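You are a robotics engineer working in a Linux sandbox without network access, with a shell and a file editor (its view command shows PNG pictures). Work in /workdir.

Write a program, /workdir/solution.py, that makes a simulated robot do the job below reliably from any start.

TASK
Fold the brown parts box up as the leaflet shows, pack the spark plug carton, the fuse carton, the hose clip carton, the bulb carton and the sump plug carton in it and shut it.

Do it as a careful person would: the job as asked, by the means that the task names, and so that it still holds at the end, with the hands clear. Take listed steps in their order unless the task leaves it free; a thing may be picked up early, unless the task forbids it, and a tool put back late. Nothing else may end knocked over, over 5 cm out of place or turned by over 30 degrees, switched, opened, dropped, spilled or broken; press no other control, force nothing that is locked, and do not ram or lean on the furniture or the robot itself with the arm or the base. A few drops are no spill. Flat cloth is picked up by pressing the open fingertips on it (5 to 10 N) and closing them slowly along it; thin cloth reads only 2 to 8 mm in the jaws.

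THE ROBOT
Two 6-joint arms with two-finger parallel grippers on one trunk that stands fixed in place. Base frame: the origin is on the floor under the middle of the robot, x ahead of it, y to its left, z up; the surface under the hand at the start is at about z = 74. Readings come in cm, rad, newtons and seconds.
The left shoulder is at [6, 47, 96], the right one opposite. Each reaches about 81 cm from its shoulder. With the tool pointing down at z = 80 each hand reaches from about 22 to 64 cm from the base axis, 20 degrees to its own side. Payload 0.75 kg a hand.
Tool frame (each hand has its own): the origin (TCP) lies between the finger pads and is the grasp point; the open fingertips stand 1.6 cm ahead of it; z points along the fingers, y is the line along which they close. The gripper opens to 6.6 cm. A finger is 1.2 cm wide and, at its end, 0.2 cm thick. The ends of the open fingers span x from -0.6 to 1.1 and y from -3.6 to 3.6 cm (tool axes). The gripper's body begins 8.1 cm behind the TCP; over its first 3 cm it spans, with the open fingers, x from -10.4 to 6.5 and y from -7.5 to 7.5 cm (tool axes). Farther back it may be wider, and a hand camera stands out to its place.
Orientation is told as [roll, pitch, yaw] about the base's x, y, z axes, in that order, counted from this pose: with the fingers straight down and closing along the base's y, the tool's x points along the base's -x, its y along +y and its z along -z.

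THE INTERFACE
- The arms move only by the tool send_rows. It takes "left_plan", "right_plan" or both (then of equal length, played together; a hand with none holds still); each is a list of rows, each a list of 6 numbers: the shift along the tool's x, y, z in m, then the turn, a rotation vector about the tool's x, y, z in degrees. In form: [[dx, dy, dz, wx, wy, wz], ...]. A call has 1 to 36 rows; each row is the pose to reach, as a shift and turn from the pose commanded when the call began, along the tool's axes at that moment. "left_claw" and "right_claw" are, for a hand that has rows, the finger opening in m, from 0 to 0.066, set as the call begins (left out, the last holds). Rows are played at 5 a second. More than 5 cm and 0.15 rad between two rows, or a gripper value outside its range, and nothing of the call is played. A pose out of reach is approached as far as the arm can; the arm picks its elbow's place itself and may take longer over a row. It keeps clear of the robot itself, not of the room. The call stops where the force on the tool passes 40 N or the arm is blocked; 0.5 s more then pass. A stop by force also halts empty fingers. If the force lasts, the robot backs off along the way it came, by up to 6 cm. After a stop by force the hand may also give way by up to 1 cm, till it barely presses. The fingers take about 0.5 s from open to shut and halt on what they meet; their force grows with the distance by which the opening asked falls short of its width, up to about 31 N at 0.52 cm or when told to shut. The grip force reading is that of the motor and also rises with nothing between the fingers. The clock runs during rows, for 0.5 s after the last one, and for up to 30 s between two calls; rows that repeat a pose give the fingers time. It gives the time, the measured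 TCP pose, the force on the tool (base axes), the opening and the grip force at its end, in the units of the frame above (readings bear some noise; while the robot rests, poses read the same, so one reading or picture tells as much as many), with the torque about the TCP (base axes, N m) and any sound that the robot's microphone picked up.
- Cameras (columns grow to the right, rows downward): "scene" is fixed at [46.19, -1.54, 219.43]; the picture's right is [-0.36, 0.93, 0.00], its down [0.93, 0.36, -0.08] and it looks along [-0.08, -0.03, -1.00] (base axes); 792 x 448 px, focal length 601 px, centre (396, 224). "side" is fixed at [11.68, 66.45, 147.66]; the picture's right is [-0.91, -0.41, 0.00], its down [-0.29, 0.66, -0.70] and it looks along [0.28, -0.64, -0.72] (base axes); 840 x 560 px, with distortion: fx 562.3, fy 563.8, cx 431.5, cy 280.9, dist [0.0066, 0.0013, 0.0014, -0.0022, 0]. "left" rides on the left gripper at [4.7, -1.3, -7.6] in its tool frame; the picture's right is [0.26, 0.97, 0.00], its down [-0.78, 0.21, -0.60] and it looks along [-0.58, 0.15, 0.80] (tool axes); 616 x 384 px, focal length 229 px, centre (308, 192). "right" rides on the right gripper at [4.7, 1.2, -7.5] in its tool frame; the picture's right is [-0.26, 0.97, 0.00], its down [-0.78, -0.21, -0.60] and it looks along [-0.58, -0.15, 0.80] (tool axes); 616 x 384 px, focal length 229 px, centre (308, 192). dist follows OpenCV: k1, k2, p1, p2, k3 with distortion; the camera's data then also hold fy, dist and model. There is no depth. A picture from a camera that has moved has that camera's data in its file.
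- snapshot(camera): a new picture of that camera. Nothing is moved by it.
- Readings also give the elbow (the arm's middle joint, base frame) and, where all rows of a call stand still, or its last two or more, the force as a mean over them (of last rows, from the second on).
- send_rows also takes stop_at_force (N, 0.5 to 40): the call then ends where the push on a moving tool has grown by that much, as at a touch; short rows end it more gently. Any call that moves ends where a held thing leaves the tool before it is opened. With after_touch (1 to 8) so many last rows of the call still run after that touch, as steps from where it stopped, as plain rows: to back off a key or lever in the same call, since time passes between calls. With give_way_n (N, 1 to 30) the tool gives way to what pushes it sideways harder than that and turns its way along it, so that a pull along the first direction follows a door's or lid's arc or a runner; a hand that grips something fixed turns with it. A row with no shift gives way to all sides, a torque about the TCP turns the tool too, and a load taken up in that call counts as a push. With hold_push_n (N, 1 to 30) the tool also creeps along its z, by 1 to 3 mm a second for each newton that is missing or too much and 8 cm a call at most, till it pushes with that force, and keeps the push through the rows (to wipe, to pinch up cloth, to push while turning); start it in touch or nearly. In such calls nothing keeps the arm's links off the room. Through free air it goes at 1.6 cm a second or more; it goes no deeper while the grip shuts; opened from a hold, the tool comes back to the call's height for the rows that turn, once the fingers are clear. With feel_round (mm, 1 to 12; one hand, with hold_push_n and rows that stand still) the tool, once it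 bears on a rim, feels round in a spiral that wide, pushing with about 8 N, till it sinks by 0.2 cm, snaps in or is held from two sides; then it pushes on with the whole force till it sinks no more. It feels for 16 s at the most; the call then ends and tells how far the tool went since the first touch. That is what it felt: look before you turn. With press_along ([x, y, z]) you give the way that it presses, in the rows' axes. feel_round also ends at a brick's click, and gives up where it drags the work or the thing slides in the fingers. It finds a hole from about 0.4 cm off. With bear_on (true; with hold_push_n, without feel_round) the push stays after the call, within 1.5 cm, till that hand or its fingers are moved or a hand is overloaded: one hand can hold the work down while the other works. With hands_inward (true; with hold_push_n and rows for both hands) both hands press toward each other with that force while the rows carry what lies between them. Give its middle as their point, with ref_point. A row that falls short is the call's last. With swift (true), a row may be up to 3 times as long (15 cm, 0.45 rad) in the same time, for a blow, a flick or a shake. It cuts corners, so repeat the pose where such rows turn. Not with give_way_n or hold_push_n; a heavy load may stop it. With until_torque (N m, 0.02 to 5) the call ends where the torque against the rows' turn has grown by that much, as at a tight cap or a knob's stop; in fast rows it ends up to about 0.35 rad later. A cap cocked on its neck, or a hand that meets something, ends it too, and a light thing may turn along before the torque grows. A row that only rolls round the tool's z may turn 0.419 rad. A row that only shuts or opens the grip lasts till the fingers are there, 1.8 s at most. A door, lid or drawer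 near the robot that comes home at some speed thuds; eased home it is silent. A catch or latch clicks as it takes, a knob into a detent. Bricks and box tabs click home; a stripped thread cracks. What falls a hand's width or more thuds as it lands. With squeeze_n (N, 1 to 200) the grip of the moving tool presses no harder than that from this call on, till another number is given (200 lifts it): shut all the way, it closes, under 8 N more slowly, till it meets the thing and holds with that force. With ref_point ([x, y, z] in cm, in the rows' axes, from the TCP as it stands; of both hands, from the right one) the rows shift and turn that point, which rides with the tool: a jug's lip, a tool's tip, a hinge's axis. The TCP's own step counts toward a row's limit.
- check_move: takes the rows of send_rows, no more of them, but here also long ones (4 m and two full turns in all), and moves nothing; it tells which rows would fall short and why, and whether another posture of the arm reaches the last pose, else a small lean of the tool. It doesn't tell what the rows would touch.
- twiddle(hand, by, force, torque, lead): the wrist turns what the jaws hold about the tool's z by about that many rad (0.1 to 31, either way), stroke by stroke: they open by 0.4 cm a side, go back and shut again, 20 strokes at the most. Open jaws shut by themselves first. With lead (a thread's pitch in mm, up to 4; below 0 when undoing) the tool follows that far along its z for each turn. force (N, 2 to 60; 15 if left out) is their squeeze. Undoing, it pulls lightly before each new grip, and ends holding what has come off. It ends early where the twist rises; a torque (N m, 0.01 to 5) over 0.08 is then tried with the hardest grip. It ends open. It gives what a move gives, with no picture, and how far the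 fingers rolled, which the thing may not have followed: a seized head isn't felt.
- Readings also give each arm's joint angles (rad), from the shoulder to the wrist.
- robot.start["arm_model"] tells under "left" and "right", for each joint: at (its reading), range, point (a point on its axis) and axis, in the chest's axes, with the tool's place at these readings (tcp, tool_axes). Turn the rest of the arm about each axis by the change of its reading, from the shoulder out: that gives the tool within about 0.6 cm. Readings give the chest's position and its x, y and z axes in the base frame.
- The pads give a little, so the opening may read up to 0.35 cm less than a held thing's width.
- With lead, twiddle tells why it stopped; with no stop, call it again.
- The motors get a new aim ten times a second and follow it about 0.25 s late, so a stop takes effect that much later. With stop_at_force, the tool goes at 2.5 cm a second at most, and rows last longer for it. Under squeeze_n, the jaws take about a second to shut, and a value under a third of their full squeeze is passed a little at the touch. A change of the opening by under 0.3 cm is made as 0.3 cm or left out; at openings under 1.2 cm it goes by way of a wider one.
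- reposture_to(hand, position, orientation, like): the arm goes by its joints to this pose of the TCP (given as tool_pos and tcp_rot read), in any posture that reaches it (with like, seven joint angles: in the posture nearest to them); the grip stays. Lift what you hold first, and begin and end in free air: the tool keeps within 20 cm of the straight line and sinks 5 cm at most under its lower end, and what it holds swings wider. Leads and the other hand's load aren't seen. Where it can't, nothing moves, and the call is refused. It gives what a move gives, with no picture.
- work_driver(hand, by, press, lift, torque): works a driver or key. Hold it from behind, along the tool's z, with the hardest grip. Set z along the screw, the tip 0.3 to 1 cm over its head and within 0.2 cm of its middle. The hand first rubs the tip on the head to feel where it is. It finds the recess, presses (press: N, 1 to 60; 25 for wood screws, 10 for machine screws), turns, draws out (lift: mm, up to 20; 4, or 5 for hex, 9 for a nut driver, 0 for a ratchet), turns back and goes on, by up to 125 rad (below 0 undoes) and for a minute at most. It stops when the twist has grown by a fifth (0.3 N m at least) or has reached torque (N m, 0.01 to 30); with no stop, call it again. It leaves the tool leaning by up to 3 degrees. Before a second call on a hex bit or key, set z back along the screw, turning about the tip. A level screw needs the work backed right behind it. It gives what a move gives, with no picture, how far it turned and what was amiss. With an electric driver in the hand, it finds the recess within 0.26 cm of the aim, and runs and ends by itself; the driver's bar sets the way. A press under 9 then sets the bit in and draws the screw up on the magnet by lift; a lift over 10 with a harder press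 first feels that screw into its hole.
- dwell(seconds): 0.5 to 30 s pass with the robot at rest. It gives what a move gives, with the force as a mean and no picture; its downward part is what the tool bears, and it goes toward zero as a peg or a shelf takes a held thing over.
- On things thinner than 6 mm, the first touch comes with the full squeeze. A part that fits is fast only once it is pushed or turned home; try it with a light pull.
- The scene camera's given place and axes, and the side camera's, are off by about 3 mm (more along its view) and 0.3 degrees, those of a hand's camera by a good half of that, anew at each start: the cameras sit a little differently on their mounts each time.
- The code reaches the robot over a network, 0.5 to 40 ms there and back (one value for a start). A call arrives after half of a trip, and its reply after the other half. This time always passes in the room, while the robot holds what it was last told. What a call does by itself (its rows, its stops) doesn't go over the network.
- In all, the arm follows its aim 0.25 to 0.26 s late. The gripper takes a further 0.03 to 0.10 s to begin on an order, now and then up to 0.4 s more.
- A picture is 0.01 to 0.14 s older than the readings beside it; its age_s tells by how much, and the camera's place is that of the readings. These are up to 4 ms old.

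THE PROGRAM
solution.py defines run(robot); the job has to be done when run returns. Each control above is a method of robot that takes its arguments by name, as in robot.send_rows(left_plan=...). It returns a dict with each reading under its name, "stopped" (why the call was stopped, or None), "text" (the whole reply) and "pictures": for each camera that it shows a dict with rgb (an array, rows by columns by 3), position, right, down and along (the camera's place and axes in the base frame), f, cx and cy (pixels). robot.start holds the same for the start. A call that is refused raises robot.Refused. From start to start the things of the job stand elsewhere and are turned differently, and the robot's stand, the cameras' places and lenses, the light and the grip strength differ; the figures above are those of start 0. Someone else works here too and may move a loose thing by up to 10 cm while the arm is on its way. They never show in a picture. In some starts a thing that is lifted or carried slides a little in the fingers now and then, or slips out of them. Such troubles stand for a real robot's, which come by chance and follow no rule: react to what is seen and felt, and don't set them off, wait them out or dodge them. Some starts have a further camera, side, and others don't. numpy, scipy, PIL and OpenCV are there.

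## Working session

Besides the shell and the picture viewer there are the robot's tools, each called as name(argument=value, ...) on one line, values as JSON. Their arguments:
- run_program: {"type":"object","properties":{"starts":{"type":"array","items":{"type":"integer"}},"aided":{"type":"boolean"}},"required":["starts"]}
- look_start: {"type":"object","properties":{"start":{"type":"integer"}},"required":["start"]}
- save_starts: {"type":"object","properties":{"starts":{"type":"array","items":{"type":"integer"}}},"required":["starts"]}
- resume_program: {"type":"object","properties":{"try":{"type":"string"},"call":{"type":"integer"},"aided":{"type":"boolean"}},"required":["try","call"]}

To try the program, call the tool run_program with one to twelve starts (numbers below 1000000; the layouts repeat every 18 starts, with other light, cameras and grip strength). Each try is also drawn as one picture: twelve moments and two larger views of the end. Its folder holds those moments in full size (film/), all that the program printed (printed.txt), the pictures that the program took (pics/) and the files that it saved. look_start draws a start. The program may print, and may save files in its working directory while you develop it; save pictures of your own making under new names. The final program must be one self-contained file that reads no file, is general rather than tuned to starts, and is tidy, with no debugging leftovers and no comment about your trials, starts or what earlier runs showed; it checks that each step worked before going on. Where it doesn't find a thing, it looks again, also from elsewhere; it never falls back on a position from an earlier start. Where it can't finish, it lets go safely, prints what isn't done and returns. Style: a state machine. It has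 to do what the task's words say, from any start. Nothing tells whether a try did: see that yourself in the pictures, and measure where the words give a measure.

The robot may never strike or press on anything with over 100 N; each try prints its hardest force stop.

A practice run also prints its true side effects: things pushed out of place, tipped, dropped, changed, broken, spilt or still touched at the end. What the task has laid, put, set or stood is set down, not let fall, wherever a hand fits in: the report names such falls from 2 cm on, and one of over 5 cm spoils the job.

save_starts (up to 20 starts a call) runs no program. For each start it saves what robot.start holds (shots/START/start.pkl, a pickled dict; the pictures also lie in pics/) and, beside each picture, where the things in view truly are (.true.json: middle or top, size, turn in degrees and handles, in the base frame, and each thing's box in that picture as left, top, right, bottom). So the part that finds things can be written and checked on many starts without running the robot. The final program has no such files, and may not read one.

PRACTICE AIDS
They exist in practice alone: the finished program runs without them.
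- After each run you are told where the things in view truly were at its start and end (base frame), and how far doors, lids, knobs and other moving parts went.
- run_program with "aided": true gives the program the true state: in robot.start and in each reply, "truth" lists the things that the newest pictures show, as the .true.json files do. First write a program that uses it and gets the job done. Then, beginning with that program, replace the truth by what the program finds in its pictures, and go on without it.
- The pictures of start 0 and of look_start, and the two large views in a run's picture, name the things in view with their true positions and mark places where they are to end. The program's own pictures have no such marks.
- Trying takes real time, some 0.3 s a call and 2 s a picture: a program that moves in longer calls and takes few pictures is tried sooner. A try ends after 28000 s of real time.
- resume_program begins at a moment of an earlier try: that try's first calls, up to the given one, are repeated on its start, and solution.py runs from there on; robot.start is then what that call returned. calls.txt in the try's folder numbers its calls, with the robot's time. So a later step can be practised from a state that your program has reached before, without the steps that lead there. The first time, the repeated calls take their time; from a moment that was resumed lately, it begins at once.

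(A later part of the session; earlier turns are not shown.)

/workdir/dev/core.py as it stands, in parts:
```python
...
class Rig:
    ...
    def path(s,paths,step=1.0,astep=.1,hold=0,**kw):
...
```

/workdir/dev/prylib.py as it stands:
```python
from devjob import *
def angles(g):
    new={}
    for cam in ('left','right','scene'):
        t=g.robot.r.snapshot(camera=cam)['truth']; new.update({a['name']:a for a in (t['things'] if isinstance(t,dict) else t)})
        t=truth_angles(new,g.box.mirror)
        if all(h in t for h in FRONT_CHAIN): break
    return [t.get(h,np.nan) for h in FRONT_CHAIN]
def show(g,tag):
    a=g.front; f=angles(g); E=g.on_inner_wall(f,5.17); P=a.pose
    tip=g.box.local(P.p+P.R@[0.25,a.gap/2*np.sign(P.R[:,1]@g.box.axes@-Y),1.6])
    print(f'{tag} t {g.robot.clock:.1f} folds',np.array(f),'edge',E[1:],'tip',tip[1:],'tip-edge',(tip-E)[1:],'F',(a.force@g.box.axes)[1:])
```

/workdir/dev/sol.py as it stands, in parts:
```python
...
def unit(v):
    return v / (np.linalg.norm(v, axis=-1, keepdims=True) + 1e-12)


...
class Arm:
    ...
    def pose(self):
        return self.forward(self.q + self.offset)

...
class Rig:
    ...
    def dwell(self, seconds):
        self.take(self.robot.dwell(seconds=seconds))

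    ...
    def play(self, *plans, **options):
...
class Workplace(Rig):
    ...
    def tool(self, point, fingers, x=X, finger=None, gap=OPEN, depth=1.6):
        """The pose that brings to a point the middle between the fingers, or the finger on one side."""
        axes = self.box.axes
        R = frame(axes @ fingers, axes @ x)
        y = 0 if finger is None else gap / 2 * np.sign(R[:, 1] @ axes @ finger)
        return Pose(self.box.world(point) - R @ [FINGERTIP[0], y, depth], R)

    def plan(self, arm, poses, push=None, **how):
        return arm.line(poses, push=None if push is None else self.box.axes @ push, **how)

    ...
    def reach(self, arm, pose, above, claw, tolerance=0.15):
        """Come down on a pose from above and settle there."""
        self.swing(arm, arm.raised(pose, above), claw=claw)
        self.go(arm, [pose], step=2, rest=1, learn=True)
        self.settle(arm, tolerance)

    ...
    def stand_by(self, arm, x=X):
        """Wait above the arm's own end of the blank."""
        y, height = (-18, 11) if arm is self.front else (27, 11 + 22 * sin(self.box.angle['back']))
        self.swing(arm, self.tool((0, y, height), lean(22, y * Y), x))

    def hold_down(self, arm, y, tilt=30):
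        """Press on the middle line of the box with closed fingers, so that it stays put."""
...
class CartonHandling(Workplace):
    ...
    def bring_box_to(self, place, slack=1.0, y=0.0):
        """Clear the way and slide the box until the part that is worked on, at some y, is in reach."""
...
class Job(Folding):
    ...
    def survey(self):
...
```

```bash
cd /workdir/runs/072_start33; sed -n '/^front_wall/,$p' out.txt | cut -c1-200 | head -50; grep "roll_front\|clamp_front\|come_clear" trace.txt | cut -c1-215 | head -60
```

```text
front_wall @258 t=441
  hold_down['right', 2.5] @258 t=441
      look@263 box [40.67  2.98] 181.0 err [ 0.57 -0.02] 0.0 
  raise_front @266 t=448
    start_panel['left', 36, 0.9] @266 t=448
      ground 0.20
      look@282 box [40.68  2.95] 181.0 err [ 0.58 -0.05] 0.0 front=6(4.1) inner=4(-0.2)
  roll_front @294 t=502
   !! call 299 stopped: stopped in row 3 (left hand): the held thing left the tool; the commanded pose is now the measured one | clock: 513.8 left_tool_pos: [35.82, 10.52, 79.81] left_tcp_rot: [-0.658
   !! call 303 stopped: stopped in row 4 (left hand): the held thing left the tool; the commanded pose is now the measured one | clock: 518.4 left_tool_pos: [35.35, 10.7, 79.2] left_tcp_rot: [-0.313, 
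  clamp_front @304 t=520
  latch_front @332 t=532
   !! call 340 heard: click, click
   !! call 347 stopped: stopped in row 3 (right hand): the force on the tool passed its limit at 40 N (the readings are from after the stop); the commanded pose is now the measured one | clock: 558.3 
Could not roll the front wall over the ears: stopped in row 3 (right hand): the force on the tool passed its limit at 40 N (the readings are from after the stop); the commanded pose is now the measure
come_clear @347 t=558
take_stock['FRONT_WALL'] @359 t=586
Could not roll the front wall over the ears: the box is not to be seen
come_clear @360 t=586
take_stock['FRONT_WALL'] @366 t=602
Could not roll the front wall over the ears: the box is not to be seen
come_clear @367 t=602
Not done: roll the front wall over the ears; turn the back ears in; fold the lid's wings and flap; raise the back wall; pack the cartons; shut the lid
end @373 t=618 real 1025 cpu 22
295 506 front_wall/roll_front l rows 18 goal [  5.35 -17.46   5.71] off [-0.14  0.08 -0.16] F [ 0.29 -0.81  1.8 ] push [0. 0. 0.] gap 5.37
296 510 front_wall/roll_front l rows 17 goal [ 5.35 -7.75  5.97] off [ 0.18  0.02 -0.3 ] F [ 1.75 -2.83  3.4 ] push [-0.   1.5 -2. ] gap 5.43
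297 511 front_wall/roll_front l rows 4 goal [ 5.35 -7.3   5.76] off [ 0.08 -0.24 -0.21] F [ 0.99 -0.82  2.  ] push [ 0.  0. -3.] gap 4.95
298 512 front_wall/roll_front l rows 4 goal [ 5.35 -7.14  5.49] off [ 0.08 -0.07 -0.05] F [ 0.86 -2.32  2.5 ] push [ 0.  0. -3.] gap 4.38
299 514 front_wall/roll_front l rows 4 goal [ 5.35 -7.07  5.2 ] off [ 0.01 -0.03  0.21] F [-0.12 -1.    2.5 ] push [ 0.  0. -3.] gap 3.54
300 515 front_wall/roll_front l rows 2 goal [ 5.35 -7.07  5.2 ] off [0.05 0.01 0.17] F [0.61 0.59 3.3 ] push [ 0.  0. -3.] gap 3.51
300 515 front_wall/roll_front r rows 2 goal [-0.23  3.27  1.79] off [ 0.1  -0.08 -0.05] F [ 1.95  2.57 27.  ] push [  0.   0. -27.] gap 0.0
301 516 front_wall/roll_front l rows 1 goal [ 5.35 -7.07  5.2 ] off [0.05 0.01 0.17] F [-0.1  0.   1.6] push [ 0.  0. -3.] gap 3.51
302 517 front_wall/roll_front l rows 4 goal [ 5.35 -7.11  4.9 ] off [-0.04  0.03  0.45] F [ 3.22 -4.26  9.1 ] push [0. 0. 0.] gap 2.64
303 518 front_wall/roll_front l rows 4 goal [ 5.35 -7.16  4.66] off [-0.06  0.1   0.44] F [ 0.57 -1.81  5.  ] push [0. 0. 0.] gap 2.04
304 520 front_wall/roll_front l rows 2 goal [ 5.35 -7.16  4.66] off [-0.1   0.12  0.45] F [ 2.63 -3.85  9.9 ] push [0. 0. 0.] gap 2.1
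304 520 front_wall/roll_front r rows 2 goal [-0.23  3.27  1.79] off [ 0.09 -0.04 -0.07] F [-1.21 -0.78 30.3 ] push [  0.   0. -27.] gap 0.0
308 522 front_wall/clamp_front l rows 6 goal [ 5.77 -6.7   4.38] off [0.36 0.26 0.1 ] F [1.42 1.07 5.  ] push [ 0.  0. -2.] gap 2.64 || [ 0.58 -0.06] -0 90.4 98.0 50.5 89.9 89.9 foot -4.04 0.92
312 523 front_wall/clamp_front l rows 3 goal [ 5.74 -6.17  3.87] off [ 0.22  0.04 -0.12] F [ 0.19 -0.3   4.1 ] push [ 0.  0. -3.] gap 3.36 || [ 0.58 -0.06] -0 90.3 97.9 52.2 89.9 89.8 foot -4.17 0.86
316 524 front_wall/clamp_front l rows 4 goal [ 5.74 -6.32  3.27] off [0.23 0.01 0.47] F [ 4.43 -3.98 18.2 ] push [ 0.  0. -3.] gap 2.49 || [ 0.58 -0.06] -0 90.5 96.9 60.8 90.1 90.1 foot -4.78 0.56
320 527 front_wall/clamp_front l rows 10 goal [ 5.74 -6.72  2.57] off [0.15 0.27 1.23] F [ 8.96 -7.66 27.7 ] push [ 0.  0. -2.] gap 2.1 || [ 0.58 -0.06] -0 90.5 84.1 78.9 90.1 90.2 foot -5.23 0.56
324 528 front_wall/clamp_front l rows 3 goal [ 5.74 -6.42  3.33] off [ 0.3   0.1  -0.23] F [0.43 1.69 0.  ] push [0. 0. 0.] gap 2.76 || [ 0.58 -0.06] -0 88.7 89.2 71.8 89.5 89.6 foot -5.07 0.62
328 531 front_wall/clamp_front l rows 10 goal [ 5.74 -6.72  2.57] off [ 0.19 -0.3   0.47] F [ 7.17 -7.13 16.7 ] push [ 0.  0. -2.] gap 0.93 || [ 0.58 -0.06] -0 90.5 76.1 104.2 90.0 90.0 foot -6.78 0.44
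332 532 front_wall/clamp_front l rows 3 goal [ 5.77 -7.05  2.58] off [ 0.23 -0.11  0.43] F [ 0.19 -0.4  10.3 ] push [ 0.  0. -6.] gap 0.84 || [ 0.58 -0.06] -0 89.8 76.2 104.1 89.6 89.6 foot -6.79 0.44
348 559 come_clear l rows 3 goal [ 6.06 -5.62  6.59] off [-0.01  0.    0.02] F [0.24 2.4  2.  ] push [0. 0. 0.] gap 0.0
349 561 come_clear l rows 3 goal [ 6.06 -5.62  6.59] off [0.08 0.78 1.03] F [0.81 0.49 7.7 ] push [0. 0. 0.] gap 2.4
350 562 come_clear l rows 3 goal [  5.79 -10.34  10.29] off [ 0.07 -0.04 -0.07] F [-1.49  0.83 -1.6 ] push [0. 0. 0.] gap 2.49
351 563 come_clear l rows 3 goal [  5.79 -10.34  16.29] off [ 0.06 -0.13 -0.19] F [ 1.   -0.22 -1.2 ] push [0. 0. 0.] gap 2.49
352 564 come_clear r rows 3 goal [-3.58 -0.62  1.71] off [ 0.23 -0.25  0.09] F [0.63 1.69 1.3 ] push [0. 0. 0.] gap 0.0
353 570 come_clear r rows 3 goal [-3.58 -0.62  1.71] off [ 0.21 -0.37  0.23] F [0.22 0.9  1.1 ] push [0. 0. 0.] gap 0.21
354 571 come_clear r rows 3 goal [-2.94  3.27  6.23] off [ 0.09 -0.05 -0.32] F [-2.74 -2.05 -0.7 ] push [0. 0. 0.] gap 0.45
355 573 come_clear r rows 3 goal [-2.94  3.27 12.23] off [ 0.21  0.17 -0.46] F [-0.61 -0.59 -2.3 ] push [0. 0. 0.] gap 0.75
356 574 come_clear l rows 3 goal [  5.79 -10.34  22.  ] off [ 0.13 -0.15 -0.22] F [ 0.5  -0.11 -1.7 ] push [0. 0. 0.] gap 2.49
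357 578 come_clear l rows 18 goal [ 19.54 -63.41  30.  ] off [-0.15  0.23  0.01] F [-0.2  0.  -0.6] push [0. 0. 0.] gap 6.6
358 579 come_clear r rows 4 goal [-2.94  3.27 22.  ] off [-0.12 -0.01 -0.53] F [-0.41 -0.29 -2.4 ] push [0. 0. 0.] gap 0.96
359 586 come_clear r rows 30 goal [21.92 68.57 30.  ] off [-0.07  0.05 -0.67] F [-1.19  0.82  0.  ] push [0. 0. 0.] gap 1.02
361 588 come_clear l rows 3 goal [ 19.54 -63.41  30.  ] off [-0.04  0.16  0.11] F [-0.62 -0.89  0.  ] push [0. 0. 0.] gap 6.6
362 589 come_clear l rows 3 goal [ 19.54 -63.41  30.  ] off [-0.04  0.16  0.11] F [-0.9   0.22  0.5 ] push [0. 0. 0.] gap 6.6
363 590 come_clear r rows 3 goal [21.92 68.57 30.  ] off [-0.    0.04 -0.71] F [-0.87  1.92 -0.6 ] push [0. 0. 0.] gap 1.02
364 596 come_clear r rows 3 goal [21.92 68.57 30.  ] off [-0.    0.04 -0.71] F [-0.78  0.91 -0.4 ] push [0. 0. 0.] gap 1.05
365 597 come_clear l rows 1 goal [ 19.54 -63.41  30.  ] off [-0.01  0.13  0.11] F [-1.4   0.23 -0.8 ] push [0. 0. 0.] gap 6.6
366 602 come_clear r rows 1 goal [21.92 68.57 30.  ] off [ 0.09 -0.02 -0.72] F [-0.08  1.3  -0.9 ] push [0. 0. 0.] gap 1.05
368 604 come_clear l rows 3 goal [ 19.54 -63.41  30.  ] off [0.   0.15 0.16] F [-0.81 -0.29  0.5 ] push [0. 0. 0.] gap 6.6
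369 605 come_clear l rows 3 goal [ 19.54 -63.41  30.  ] off [0.   0.15 0.16] F [ 0.1 -0.2 -0.5] push [0. 0. 0.] gap 6.6
370 606 come_clear r rows 3 goal [21.92 68.57 30.  ] off [ 0.09 -0.02 -0.72] F [-0.38  0.91 -0.1 ] push [0. 0. 0.] gap 1.05
371 612 come_clear r rows 3 goal [21.92 68.57 30.  ] off [ 0.09 -0.02 -0.72] F [-0.49  0.41 -0.8 ] push [0. 0. 0.] gap 1.05
372 612 come_clear l rows 1 goal [ 19.54 -63.41  30.  ] off [0.04 0.12 0.16] F [-0.4  -0.09 -0.4 ] push [0. 0. 0.] gap 6.6
373 618 come_clear r rows 1 goal [21.92 68.57 30.  ] off [ 0.11 -0.05 -0.7 ] F [-0.78  1.11 -0.2 ] push [0. 0. 0.] gap 1.08
```

```bash
cd /workdir/runs; grep "latch_front" 072_start33/trace.txt | cut -c1-150; for s in 36 22 35; do echo; grep "latch_front" 072_start$s/trace.txt | cut -c1-150 | tail -18; done
```

```text
333 533 front_wall/latch_front r rows 3 goal [-0.23  3.27  1.79] off [ 0.08 -0.09 -0.03] F [-0.01 -0.7  -0.1 ] push [0. 0. 0.] gap 0.0
334 536 front_wall/latch_front r rows 11 goal [-5.93 -3.89  2.18] off [ 0.2   0.21 -0.14] F [2.75 2.75 0.9 ] push [0. 0. 0.] gap 0.0
335 538 front_wall/latch_front r rows 8 goal [-5.93 -5.49  1.98] off [ 0.22 -0.22 -0.25] F [3.31 6.04 1.4 ] push [ 0. -2.  0.] gap 0.0
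336 540 front_wall/latch_front r rows 4 goal [-5.93 -5.49  1.63] off [ 0.23 -0.58  0.1 ] F [-0.04  8.7   4.7 ] push [ 0. -5. -2.] gap 0.0
337 541 front_wall/latch_front r rows 3 goal [-5.93 -5.49  1.63] off [ 0.2  -0.61  0.04] F [ 1.31 11.68 15.6 ] push [  0.  -5. -11.] gap 0.0
338 542 front_wall/latch_front l rows 3 goal [ 5.77 -7.05  2.58] off [-0.01 -0.44  0.28] F [ 0.09 -0.5   0.  ] push [0. 0. 0.] gap 2.25
339 543 front_wall/latch_front l rows 4 goal [ 8.76 -7.05  9.99] off [ 0.18 -0.41 -0.28] F [-1.35  2.52 -1.4 ] push [0. 0. 0.] gap 2.25
340 546 front_wall/latch_front l rows 12 goal [ 4.25 -7.26  7.99] off [-0.05 -0.29 -0.24] F [ 0.88 -1.22  1.9 ] push [0. 0. 0.] gap 0.0
341 548 front_wall/latch_front l rows 6 goal [ 4.25 -7.26  6.49] off [ 0.19 -0.13  0.08] F [ 3.78 -6.67 10.  ] push [ 0.  0. -5.] gap 0.0
342 549 front_wall/latch_front l rows 4 goal [ 4.25 -7.26  6.34] off [ 0.2  -0.12  0.21] F [ 3.66 -7.67 25.8 ] push [  0.     0.   -19.55] gap 0.0
343 551 front_wall/latch_front l rows 4 goal [ 4.25 -7.26  6.34] off [ 0.15 -0.09  0.24] F [ 4.69 -5.99 31.1 ] push [  0.     0.   -23.18] gap 0.0
344 552 front_wall/latch_front r rows 6 goal [-5.93 -5.49  2.78] off [ 0.49 -0.27 -1.29] F [-10.11  -6.12  -9.9 ] push [ 0. -4.  0.] gap 0.0
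346 557 front_wall/latch_front r rows 6 goal [-5.93 -3.89  2.98] off [ 0.57 -0.24 -1.39] F [-6.88 -9.98 -9.5 ] push [0. 0. 0.] gap 0.0
347 558 front_wall/latch_front r rows 3 goal [-5.11  0.2   7.29] off [ 1.53 -0.79 -5.6 ] F [ 1.61  0.67 -0.3 ] push [0. 0. 0.] gap 0.0

374 580 front_wall/latch_front r rows 11 goal [-5.93 -3.89  2.18] off [ 0.15  0.09 -0.52] F [2.42 3.79 1.8 ] push [0. 0. 0.] gap 0.0
375 582 front_wall/latch_front r rows 8 goal [-5.93 -5.49  1.98] off [ 0.53 -0.33 -0.18] F [4.04 7.68 1.9 ] push [ 0. -2.  0.] gap 0.0
376 583 front_wall/latch_front r rows 4 goal [-5.93 -5.49  1.63] off [ 0.44 -0.54  0.1 ] F [2.85 7.78 1.8 ] push [-0. -5. -2.] gap 0.0
377 584 front_wall/latch_front r rows 3 goal [-5.93 -5.49  1.63] off [ 0.55 -0.58 -0.07] F [-1.97  4.41  9.6 ] push [ -0.  -5. -11.] gap 0.0
378 586 front_wall/latch_front l rows 3 goal [ 5.77 -7.05  2.58] off [-0.29 -0.16  0.37] F [ 0.1  0.2 -0.9] push [0. 0. 0.] gap 2.21
379 587 front_wall/latch_front l rows 4 goal [ 8.76 -7.05  9.99] off [-0.1  -0.1  -0.16] F [-0.99  2.11 -1.1 ] push [0. 0. 0.] gap 2.21
380 590 front_wall/latch_front l rows 12 goal [ 4.25 -7.26  7.99] off [ 0.05 -0.   -0.06] F [ 0.89 -1.21  1.9 ] push [0. 0. 0.] gap 0.0
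381 592 front_wall/latch_front l rows 6 goal [ 4.25 -7.26  6.49] off [0.26 0.05 0.04] F [ 4.86 -6.43 11.6 ] push [ 0.  0. -5.] gap 0.0
382 593 front_wall/latch_front l rows 4 goal [ 4.25 -7.26  6.34] off [ 0.28  0.16 -0.04] F [ 2.29 -2.01 22.1 ] push [  0.     0.   -18.41] gap 0.0
383 594 front_wall/latch_front l rows 4 goal [ 4.25 -7.26  6.34] off [ 0.25  0.18 -0.01] F [ 1.79 -1.91 29.9 ] push [  0.     0.   -25.67] gap 0.0
384 596 front_wall/latch_front l rows 4 goal [ 4.25 -7.26  6.34] off [ 0.26  0.18 -0.01] F [ 1.3  -0.71 30.2 ] push [  0.     0.   -27.16] gap 0.0
385 597 front_wall/latch_front l rows 4 goal [ 4.25 -7.26  6.34] off [ 0.26  0.2  -0.  ] F [ 2.7  -0.12 32.1 ] push [  0.     0.   -28.49] gap 0.0
386 599 front_wall/latch_front r rows 6 goal [-5.93 -5.49  2.78] off [ 1.01 -0.6  -0.5 ] F [-4.7   0.03 -0.1 ] push [ 0. -4.  0.] gap 0.0
388 603 front_wall/latch_front r rows 6 goal [-5.93 -3.89  2.98] off [-0.18  0.01  0.26] F [-4.32 -3.67 -1.8 ] push [0. 0. 0.] gap 0.0
389 604 front_wall/latch_front r rows 3 goal [-5.11  0.2   7.29] off [-0.34  0.    0.13] F [-2.82 -2.58 -1.6 ] push [0. 0. 0.] gap 0.0
390 606 front_wall/latch_front r rows 4 goal [-5.11  0.2  15.29] off [-0.15  0.08 -0.24] F [ 0.6 -0.3 -1.8] push [0. 0. 0.] gap 0.0
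392 610 front_wall/latch_front l rows 3 goal [ 4.25 -7.26  6.34] off [0.02 0.31 0.11] F [0.1 0.6 2.1] push [0. 0. 0.] gap 0.0
393 611 front_wall/latch_front l rows 2 goal [ 4.25 -7.26 11.34] off [ 0.18  0.2  -0.16] F [-1.19  1.11 -0.2 ] push [0. 0. 0.] gap 0.0

277 458 front_wall/latch_front r rows 3 goal [-0.27  3.3   1.79] off [ 0.18 -0.05 -0.13] F [-1.    0.08  1.3 ] push [0. 0. 0.] gap 0.0
278 461 front_wall/latch_front r rows 11 goal [-5.93 -3.89  2.18] off [ 0.39  0.16 -0.44] F [2.73 4.44 0.9 ] push [0. 0. 0.] gap 0.0
279 463 front_wall/latch_front r rows 8 goal [-5.93 -5.49  1.98] off [ 0.36 -0.17 -0.09] F [3.08 7.25 1.7 ] push [ 0. -2.  0.] gap 0.0
280 465 front_wall/latch_front r rows 4 goal [-5.93 -5.49  1.63] off [ 0.38 -0.47  0.08] F [2.46 8.44 2.7 ] push [-0. -5. -2.] gap 0.0
281 466 front_wall/latch_front r rows 3 goal [-5.93 -5.49  1.63] off [ 0.49 -0.47 -0.14] F [ 0.46  8.81 12.3 ] push [ -0.  -5. -11.] gap 0.0
282 467 front_wall/latch_front l rows 3 goal [ 5.77 -7.05  2.58] off [-0.1  -0.12  0.29] F [0.39 0.61 0.3 ] push [0. 0. 0.] gap 2.23
283 468 front_wall/latch_front l rows 4 goal [ 8.76 -7.05  9.99] off [-0.09 -0.01  0.03] F [-0.84  2.39 -1.2 ] push [0. 0. 0.] gap 2.23
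284 471 front_wall/latch_front l rows 12 goal [ 4.25 -7.26  7.99] off [ 0.06 -0.02 -0.09] F [ 0.93 -1.69  0.5 ] push [0. 0. 0.] gap 0.0
285 473 front_wall/latch_front l rows 6 goal [ 4.25 -7.26  6.49] off [0.16 0.04 0.25] F [ 5.73 -8.21 15.4 ] push [ 0.  0. -5.] gap 0.0
286 474 front_wall/latch_front l rows 4 goal [ 4.25 -7.26  6.34] off [0.18 0.13 0.33] F [ 3.05 -3.25 20.7 ] push [  0.     0.   -15.22] gap 0.0
287 476 front_wall/latch_front l rows 4 goal [ 4.25 -7.26  6.34] off [0.15 0.15 0.24] F [ 1.52 -1.48 30.8 ] push [  0.     0.   -23.34] gap 0.0
288 477 front_wall/latch_front r rows 6 goal [-5.93 -5.49  2.78] off [ 1.12 -0.62 -0.59] F [-2.82  1.25 -3.2 ] push [ 0. -4.  0.] gap 0.0
290 482 front_wall/latch_front r rows 6 goal [-5.93 -3.89  2.98] off [ 0.14 -0.13  0.04] F [-3.44 -3.86 -3.1 ] push [0. 0. 0.] gap 0.0
291 483 front_wall/latch_front r rows 3 goal [-5.11  0.2   7.29] off [-0.1 -0.1  0. ] F [-3.66 -2.66 -2.  ] push [0. 0. 0.] gap 0.0
292 484 front_wall/latch_front r rows 4 goal [-5.11  0.2  15.29] off [ 0.05 -0.07 -0.2 ] F [ 0.51 -0.49 -1.8 ] push [0. 0. 0.] gap 0.0
294 489 front_wall/latch_front l rows 3 goal [ 4.25 -7.26  6.34] off [-0.04  0.4   0.15] F [-0.51  0.89  0.5 ] push [0. 0. 0.] gap 0.0
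295 490 front_wall/latch_front l rows 2 goal [ 4.25 -7.26 11.34] off [0.27 0.34 0.03] F [-2.23  1.66 -1.4 ] push [0. 0. 0.] gap 0.0

348 489 front_wall/latch_front l rows 3 goal [-0.28  3.26  1.79] off [-0.49  0.11 -0.03] F [1.75 1.02 1.6 ] push [0. 0. 0.] gap 0.0
349 492 front_wall/latch_front l rows 11 goal [-5.93 -3.89  2.18] off [-0.08  0.09 -0.13] F [2.17 3.6  0.1 ] push [0. 0. 0.] gap 0.0
350 494 front_wall/latch_front l rows 8 goal [-5.93 -5.49  1.98] off [ 0.27 -0.24 -0.15] F [4.1  6.31 1.5 ] push [-0. -2.  0.] gap 0.0
351 495 front_wall/latch_front l rows 4 goal [-5.93 -5.49  1.63] off [ 0.37 -0.41 -0.02] F [0.52 6.78 3.2 ] push [ 0. -5. -2.] gap 0.0
352 497 front_wall/latch_front l rows 3 goal [-5.93 -5.49  1.63] off [ 0.39 -0.49 -0.07] F [-1.02  5.95 12.5 ] push [  0.  -5. -11.] gap 0.0
353 498 front_wall/latch_front r rows 3 goal [ 5.77 -7.05  2.58] off [ 0.26 -0.18  0.13] F [ 1.78 -0.48 -0.8 ] push [0. 0. 0.] gap 2.15
354 499 front_wall/latch_front r rows 4 goal [ 8.76 -7.05  9.99] off [ 0.34  0.01 -0.18] F [-0.28  0.51 -0.8 ] push [0. 0. 0.] gap 2.15
355 502 front_wall/latch_front r rows 12 goal [ 4.25 -7.26  7.99] off [ 0.29  0.01 -0.14] F [-0.27 -1.49  1.1 ] push [0. 0. 0.] gap 0.0
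356 504 front_wall/latch_front r rows 6 goal [ 4.25 -7.26  6.49] off [ 0.26  0.12 -0.04] F [ 3.86 -5.19 10.3 ] push [ 0.  0. -5.] gap 0.0
357 505 front_wall/latch_front r rows 4 goal [ 4.25 -7.26  6.34] off [ 0.25  0.1  -0.16] F [ 1.63 -1.48 21.7 ] push [  0.     0.   -19.88] gap 0.0
358 506 front_wall/latch_front r rows 4 goal [ 4.25 -7.26  6.34] off [ 0.22  0.13 -0.14] F [ 0.47 -0.62 29.3 ] push [  0.     0.   -27.52] gap 0.0
359 508 front_wall/latch_front r rows 4 goal [ 4.25 -7.26  6.34] off [ 0.24  0.12 -0.15] F [ 0.95 -1.05 32.  ] push [  0.     0.   -29.54] gap 0.0
360 509 front_wall/latch_front l rows 6 goal [-5.93 -5.49  2.78] off [ 1.24 -0.61 -0.82] F [-3.35  1.16  0.4 ] push [-0. -4.  0.] gap 0.0
362 514 front_wall/latch_front l rows 6 goal [-5.93 -3.89  2.98] off [-0.21  0.03 -0.09] F [-3.6  -4.03 -2.9 ] push [0. 0. 0.] gap 0.0
363 515 front_wall/latch_front l rows 3 goal [-5.11  0.2   7.29] off [-0.19 -0.1   0.04] F [-2.83 -2.67 -1.3 ] push [0. 0. 0.] gap 0.0
364 516 front_wall/latch_front l rows 4 goal [-5.11  0.2  15.29] off [-0.07  0.18 -0.08] F [-0.28  0.51 -1.  ] push [0. 0. 0.] gap 0.0
366 521 front_wall/latch_front r rows 3 goal [ 4.25 -7.26  6.34] off [0.08 0.37 0.05] F [ 1.39 -0.17  1.5 ] push [0. 0. 0.] gap 0.0
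367 522 front_wall/latch_front r rows 2 goal [ 4.25 -7.26 11.34] off [ 0.17  0.47 -0.05] F [-0.58  0.43 -1.1 ] push [0. 0. 0.] gap 0.0
```

View /workdir/runs/072_start33/film.png

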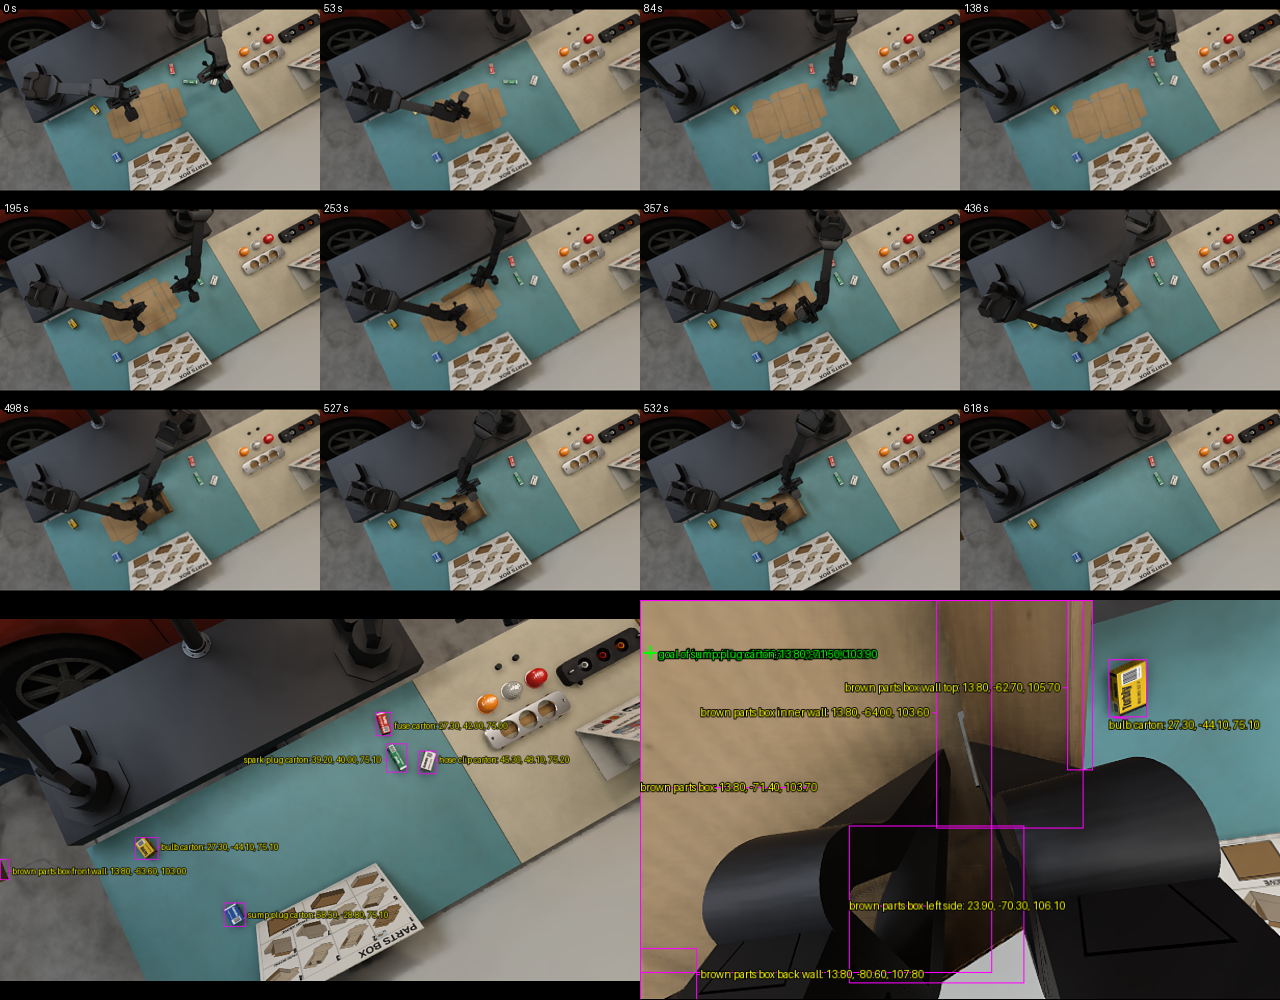

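```bash
cd /workdir; cat > solution.py <<'EOF'
import sys; sys.path.insert(0,'/workdir/dev')
from prylib import *
@practice
def run(g):
    s=g; g.survey(); g.bring_box_to(FOLDING_PLACE); g.hold_down(g.rear,2.5); g.stand_by(g.front)
    arm=g.front; holder=g.rear; length,out=11.15,-Y
    def attempt(tag,gap,tilt,twist,push,final=False):
        root=vec(0,-7.42,0)
        def tip(radius,height,roll=0,yaw=0):
            fingers=-unit(Z+out*math.tan(math.radians(tilt))+X*math.tan(math.radians(roll)))
            return s.tool(root+out*(radius+0.6*abs(sin(yaw)))+Z*(height-0.6*sin(roll)),fingers,X*cos(yaw)+out*sin(yaw),out,gap)
        def press(poses, angle, force, upward, **how):
            force = -(out * cos(angle) + Z * sin(angle)) * force + (Z * cos(angle) - out * sin(angle)) * upward
            s.play(s.plan(arm, poses, force, **how), s.plan(holder, [holder.goal], -force * [0.6, 0.6, 0] - 27 * Z))
        y0=10*twist
        s.reach(arm, tip(length + 0.9, 1.2,0,y0), 3, gap)
        s.go(arm, [tip(length + 0.7, -0.25,0,y0)], -2 * Z, step=0.5, rest=2)
        root=root+Z*(arm.pose.p[2] - arm.goal.p[2] - 0.25)
        s.go(arm, [tip(length + 0.1, -0.3,0,y0)], -3 * out - 2 * Z, step=0.3, rest=1)
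        press([tip(length,-0.3,0,y0)],0,6,-2,rest=2); show(g,tag+' push')
        def arc(a,roll,yaw,curl=0.6):
            r=length*cos(curl*a/2); return tip(r*cos(a),r*sin(a),roll,yaw)
        press([arc(5,0,y0)],4,6,1,step=0.16); show(g,tag+' lift5')
        if twist:
            press([arc(5,14,y0),arc(5,14,-12)],4,6,1,turn=0.05); show(g,tag+' twisted')
        r,y=14*twist,-12*twist
        press([arc(12,r,y),arc(18,r,y)],12,push,1,step=0.25); show(g,tag+' lift18')
        if final:
            press([arc(27,r,y),arc(36,r,y)],20,push,1,step=0.4,rest=3); show(g,tag+' lift36')
        else:
            press([arc(18,r,y)],12,1,1,rest=3); show(g,tag+' eased')
            press([arc(3,r,y)],2,1,0,step=0.6)
        a=36 if final else 3
        s.go(arm,[tip(length+1,max(1,length*sin(a)),r,y)],NO_PUSH,step=1); s.dwell(1); show(g,tag+' rest')
    attempt('A',4.6,12,0,6); attempt('B',6.4,6,0,6); attempt('C',4.6,12,1,4); attempt('F',4.6,12,1,3.5,True)
EOF
```

```text
(no output)
```

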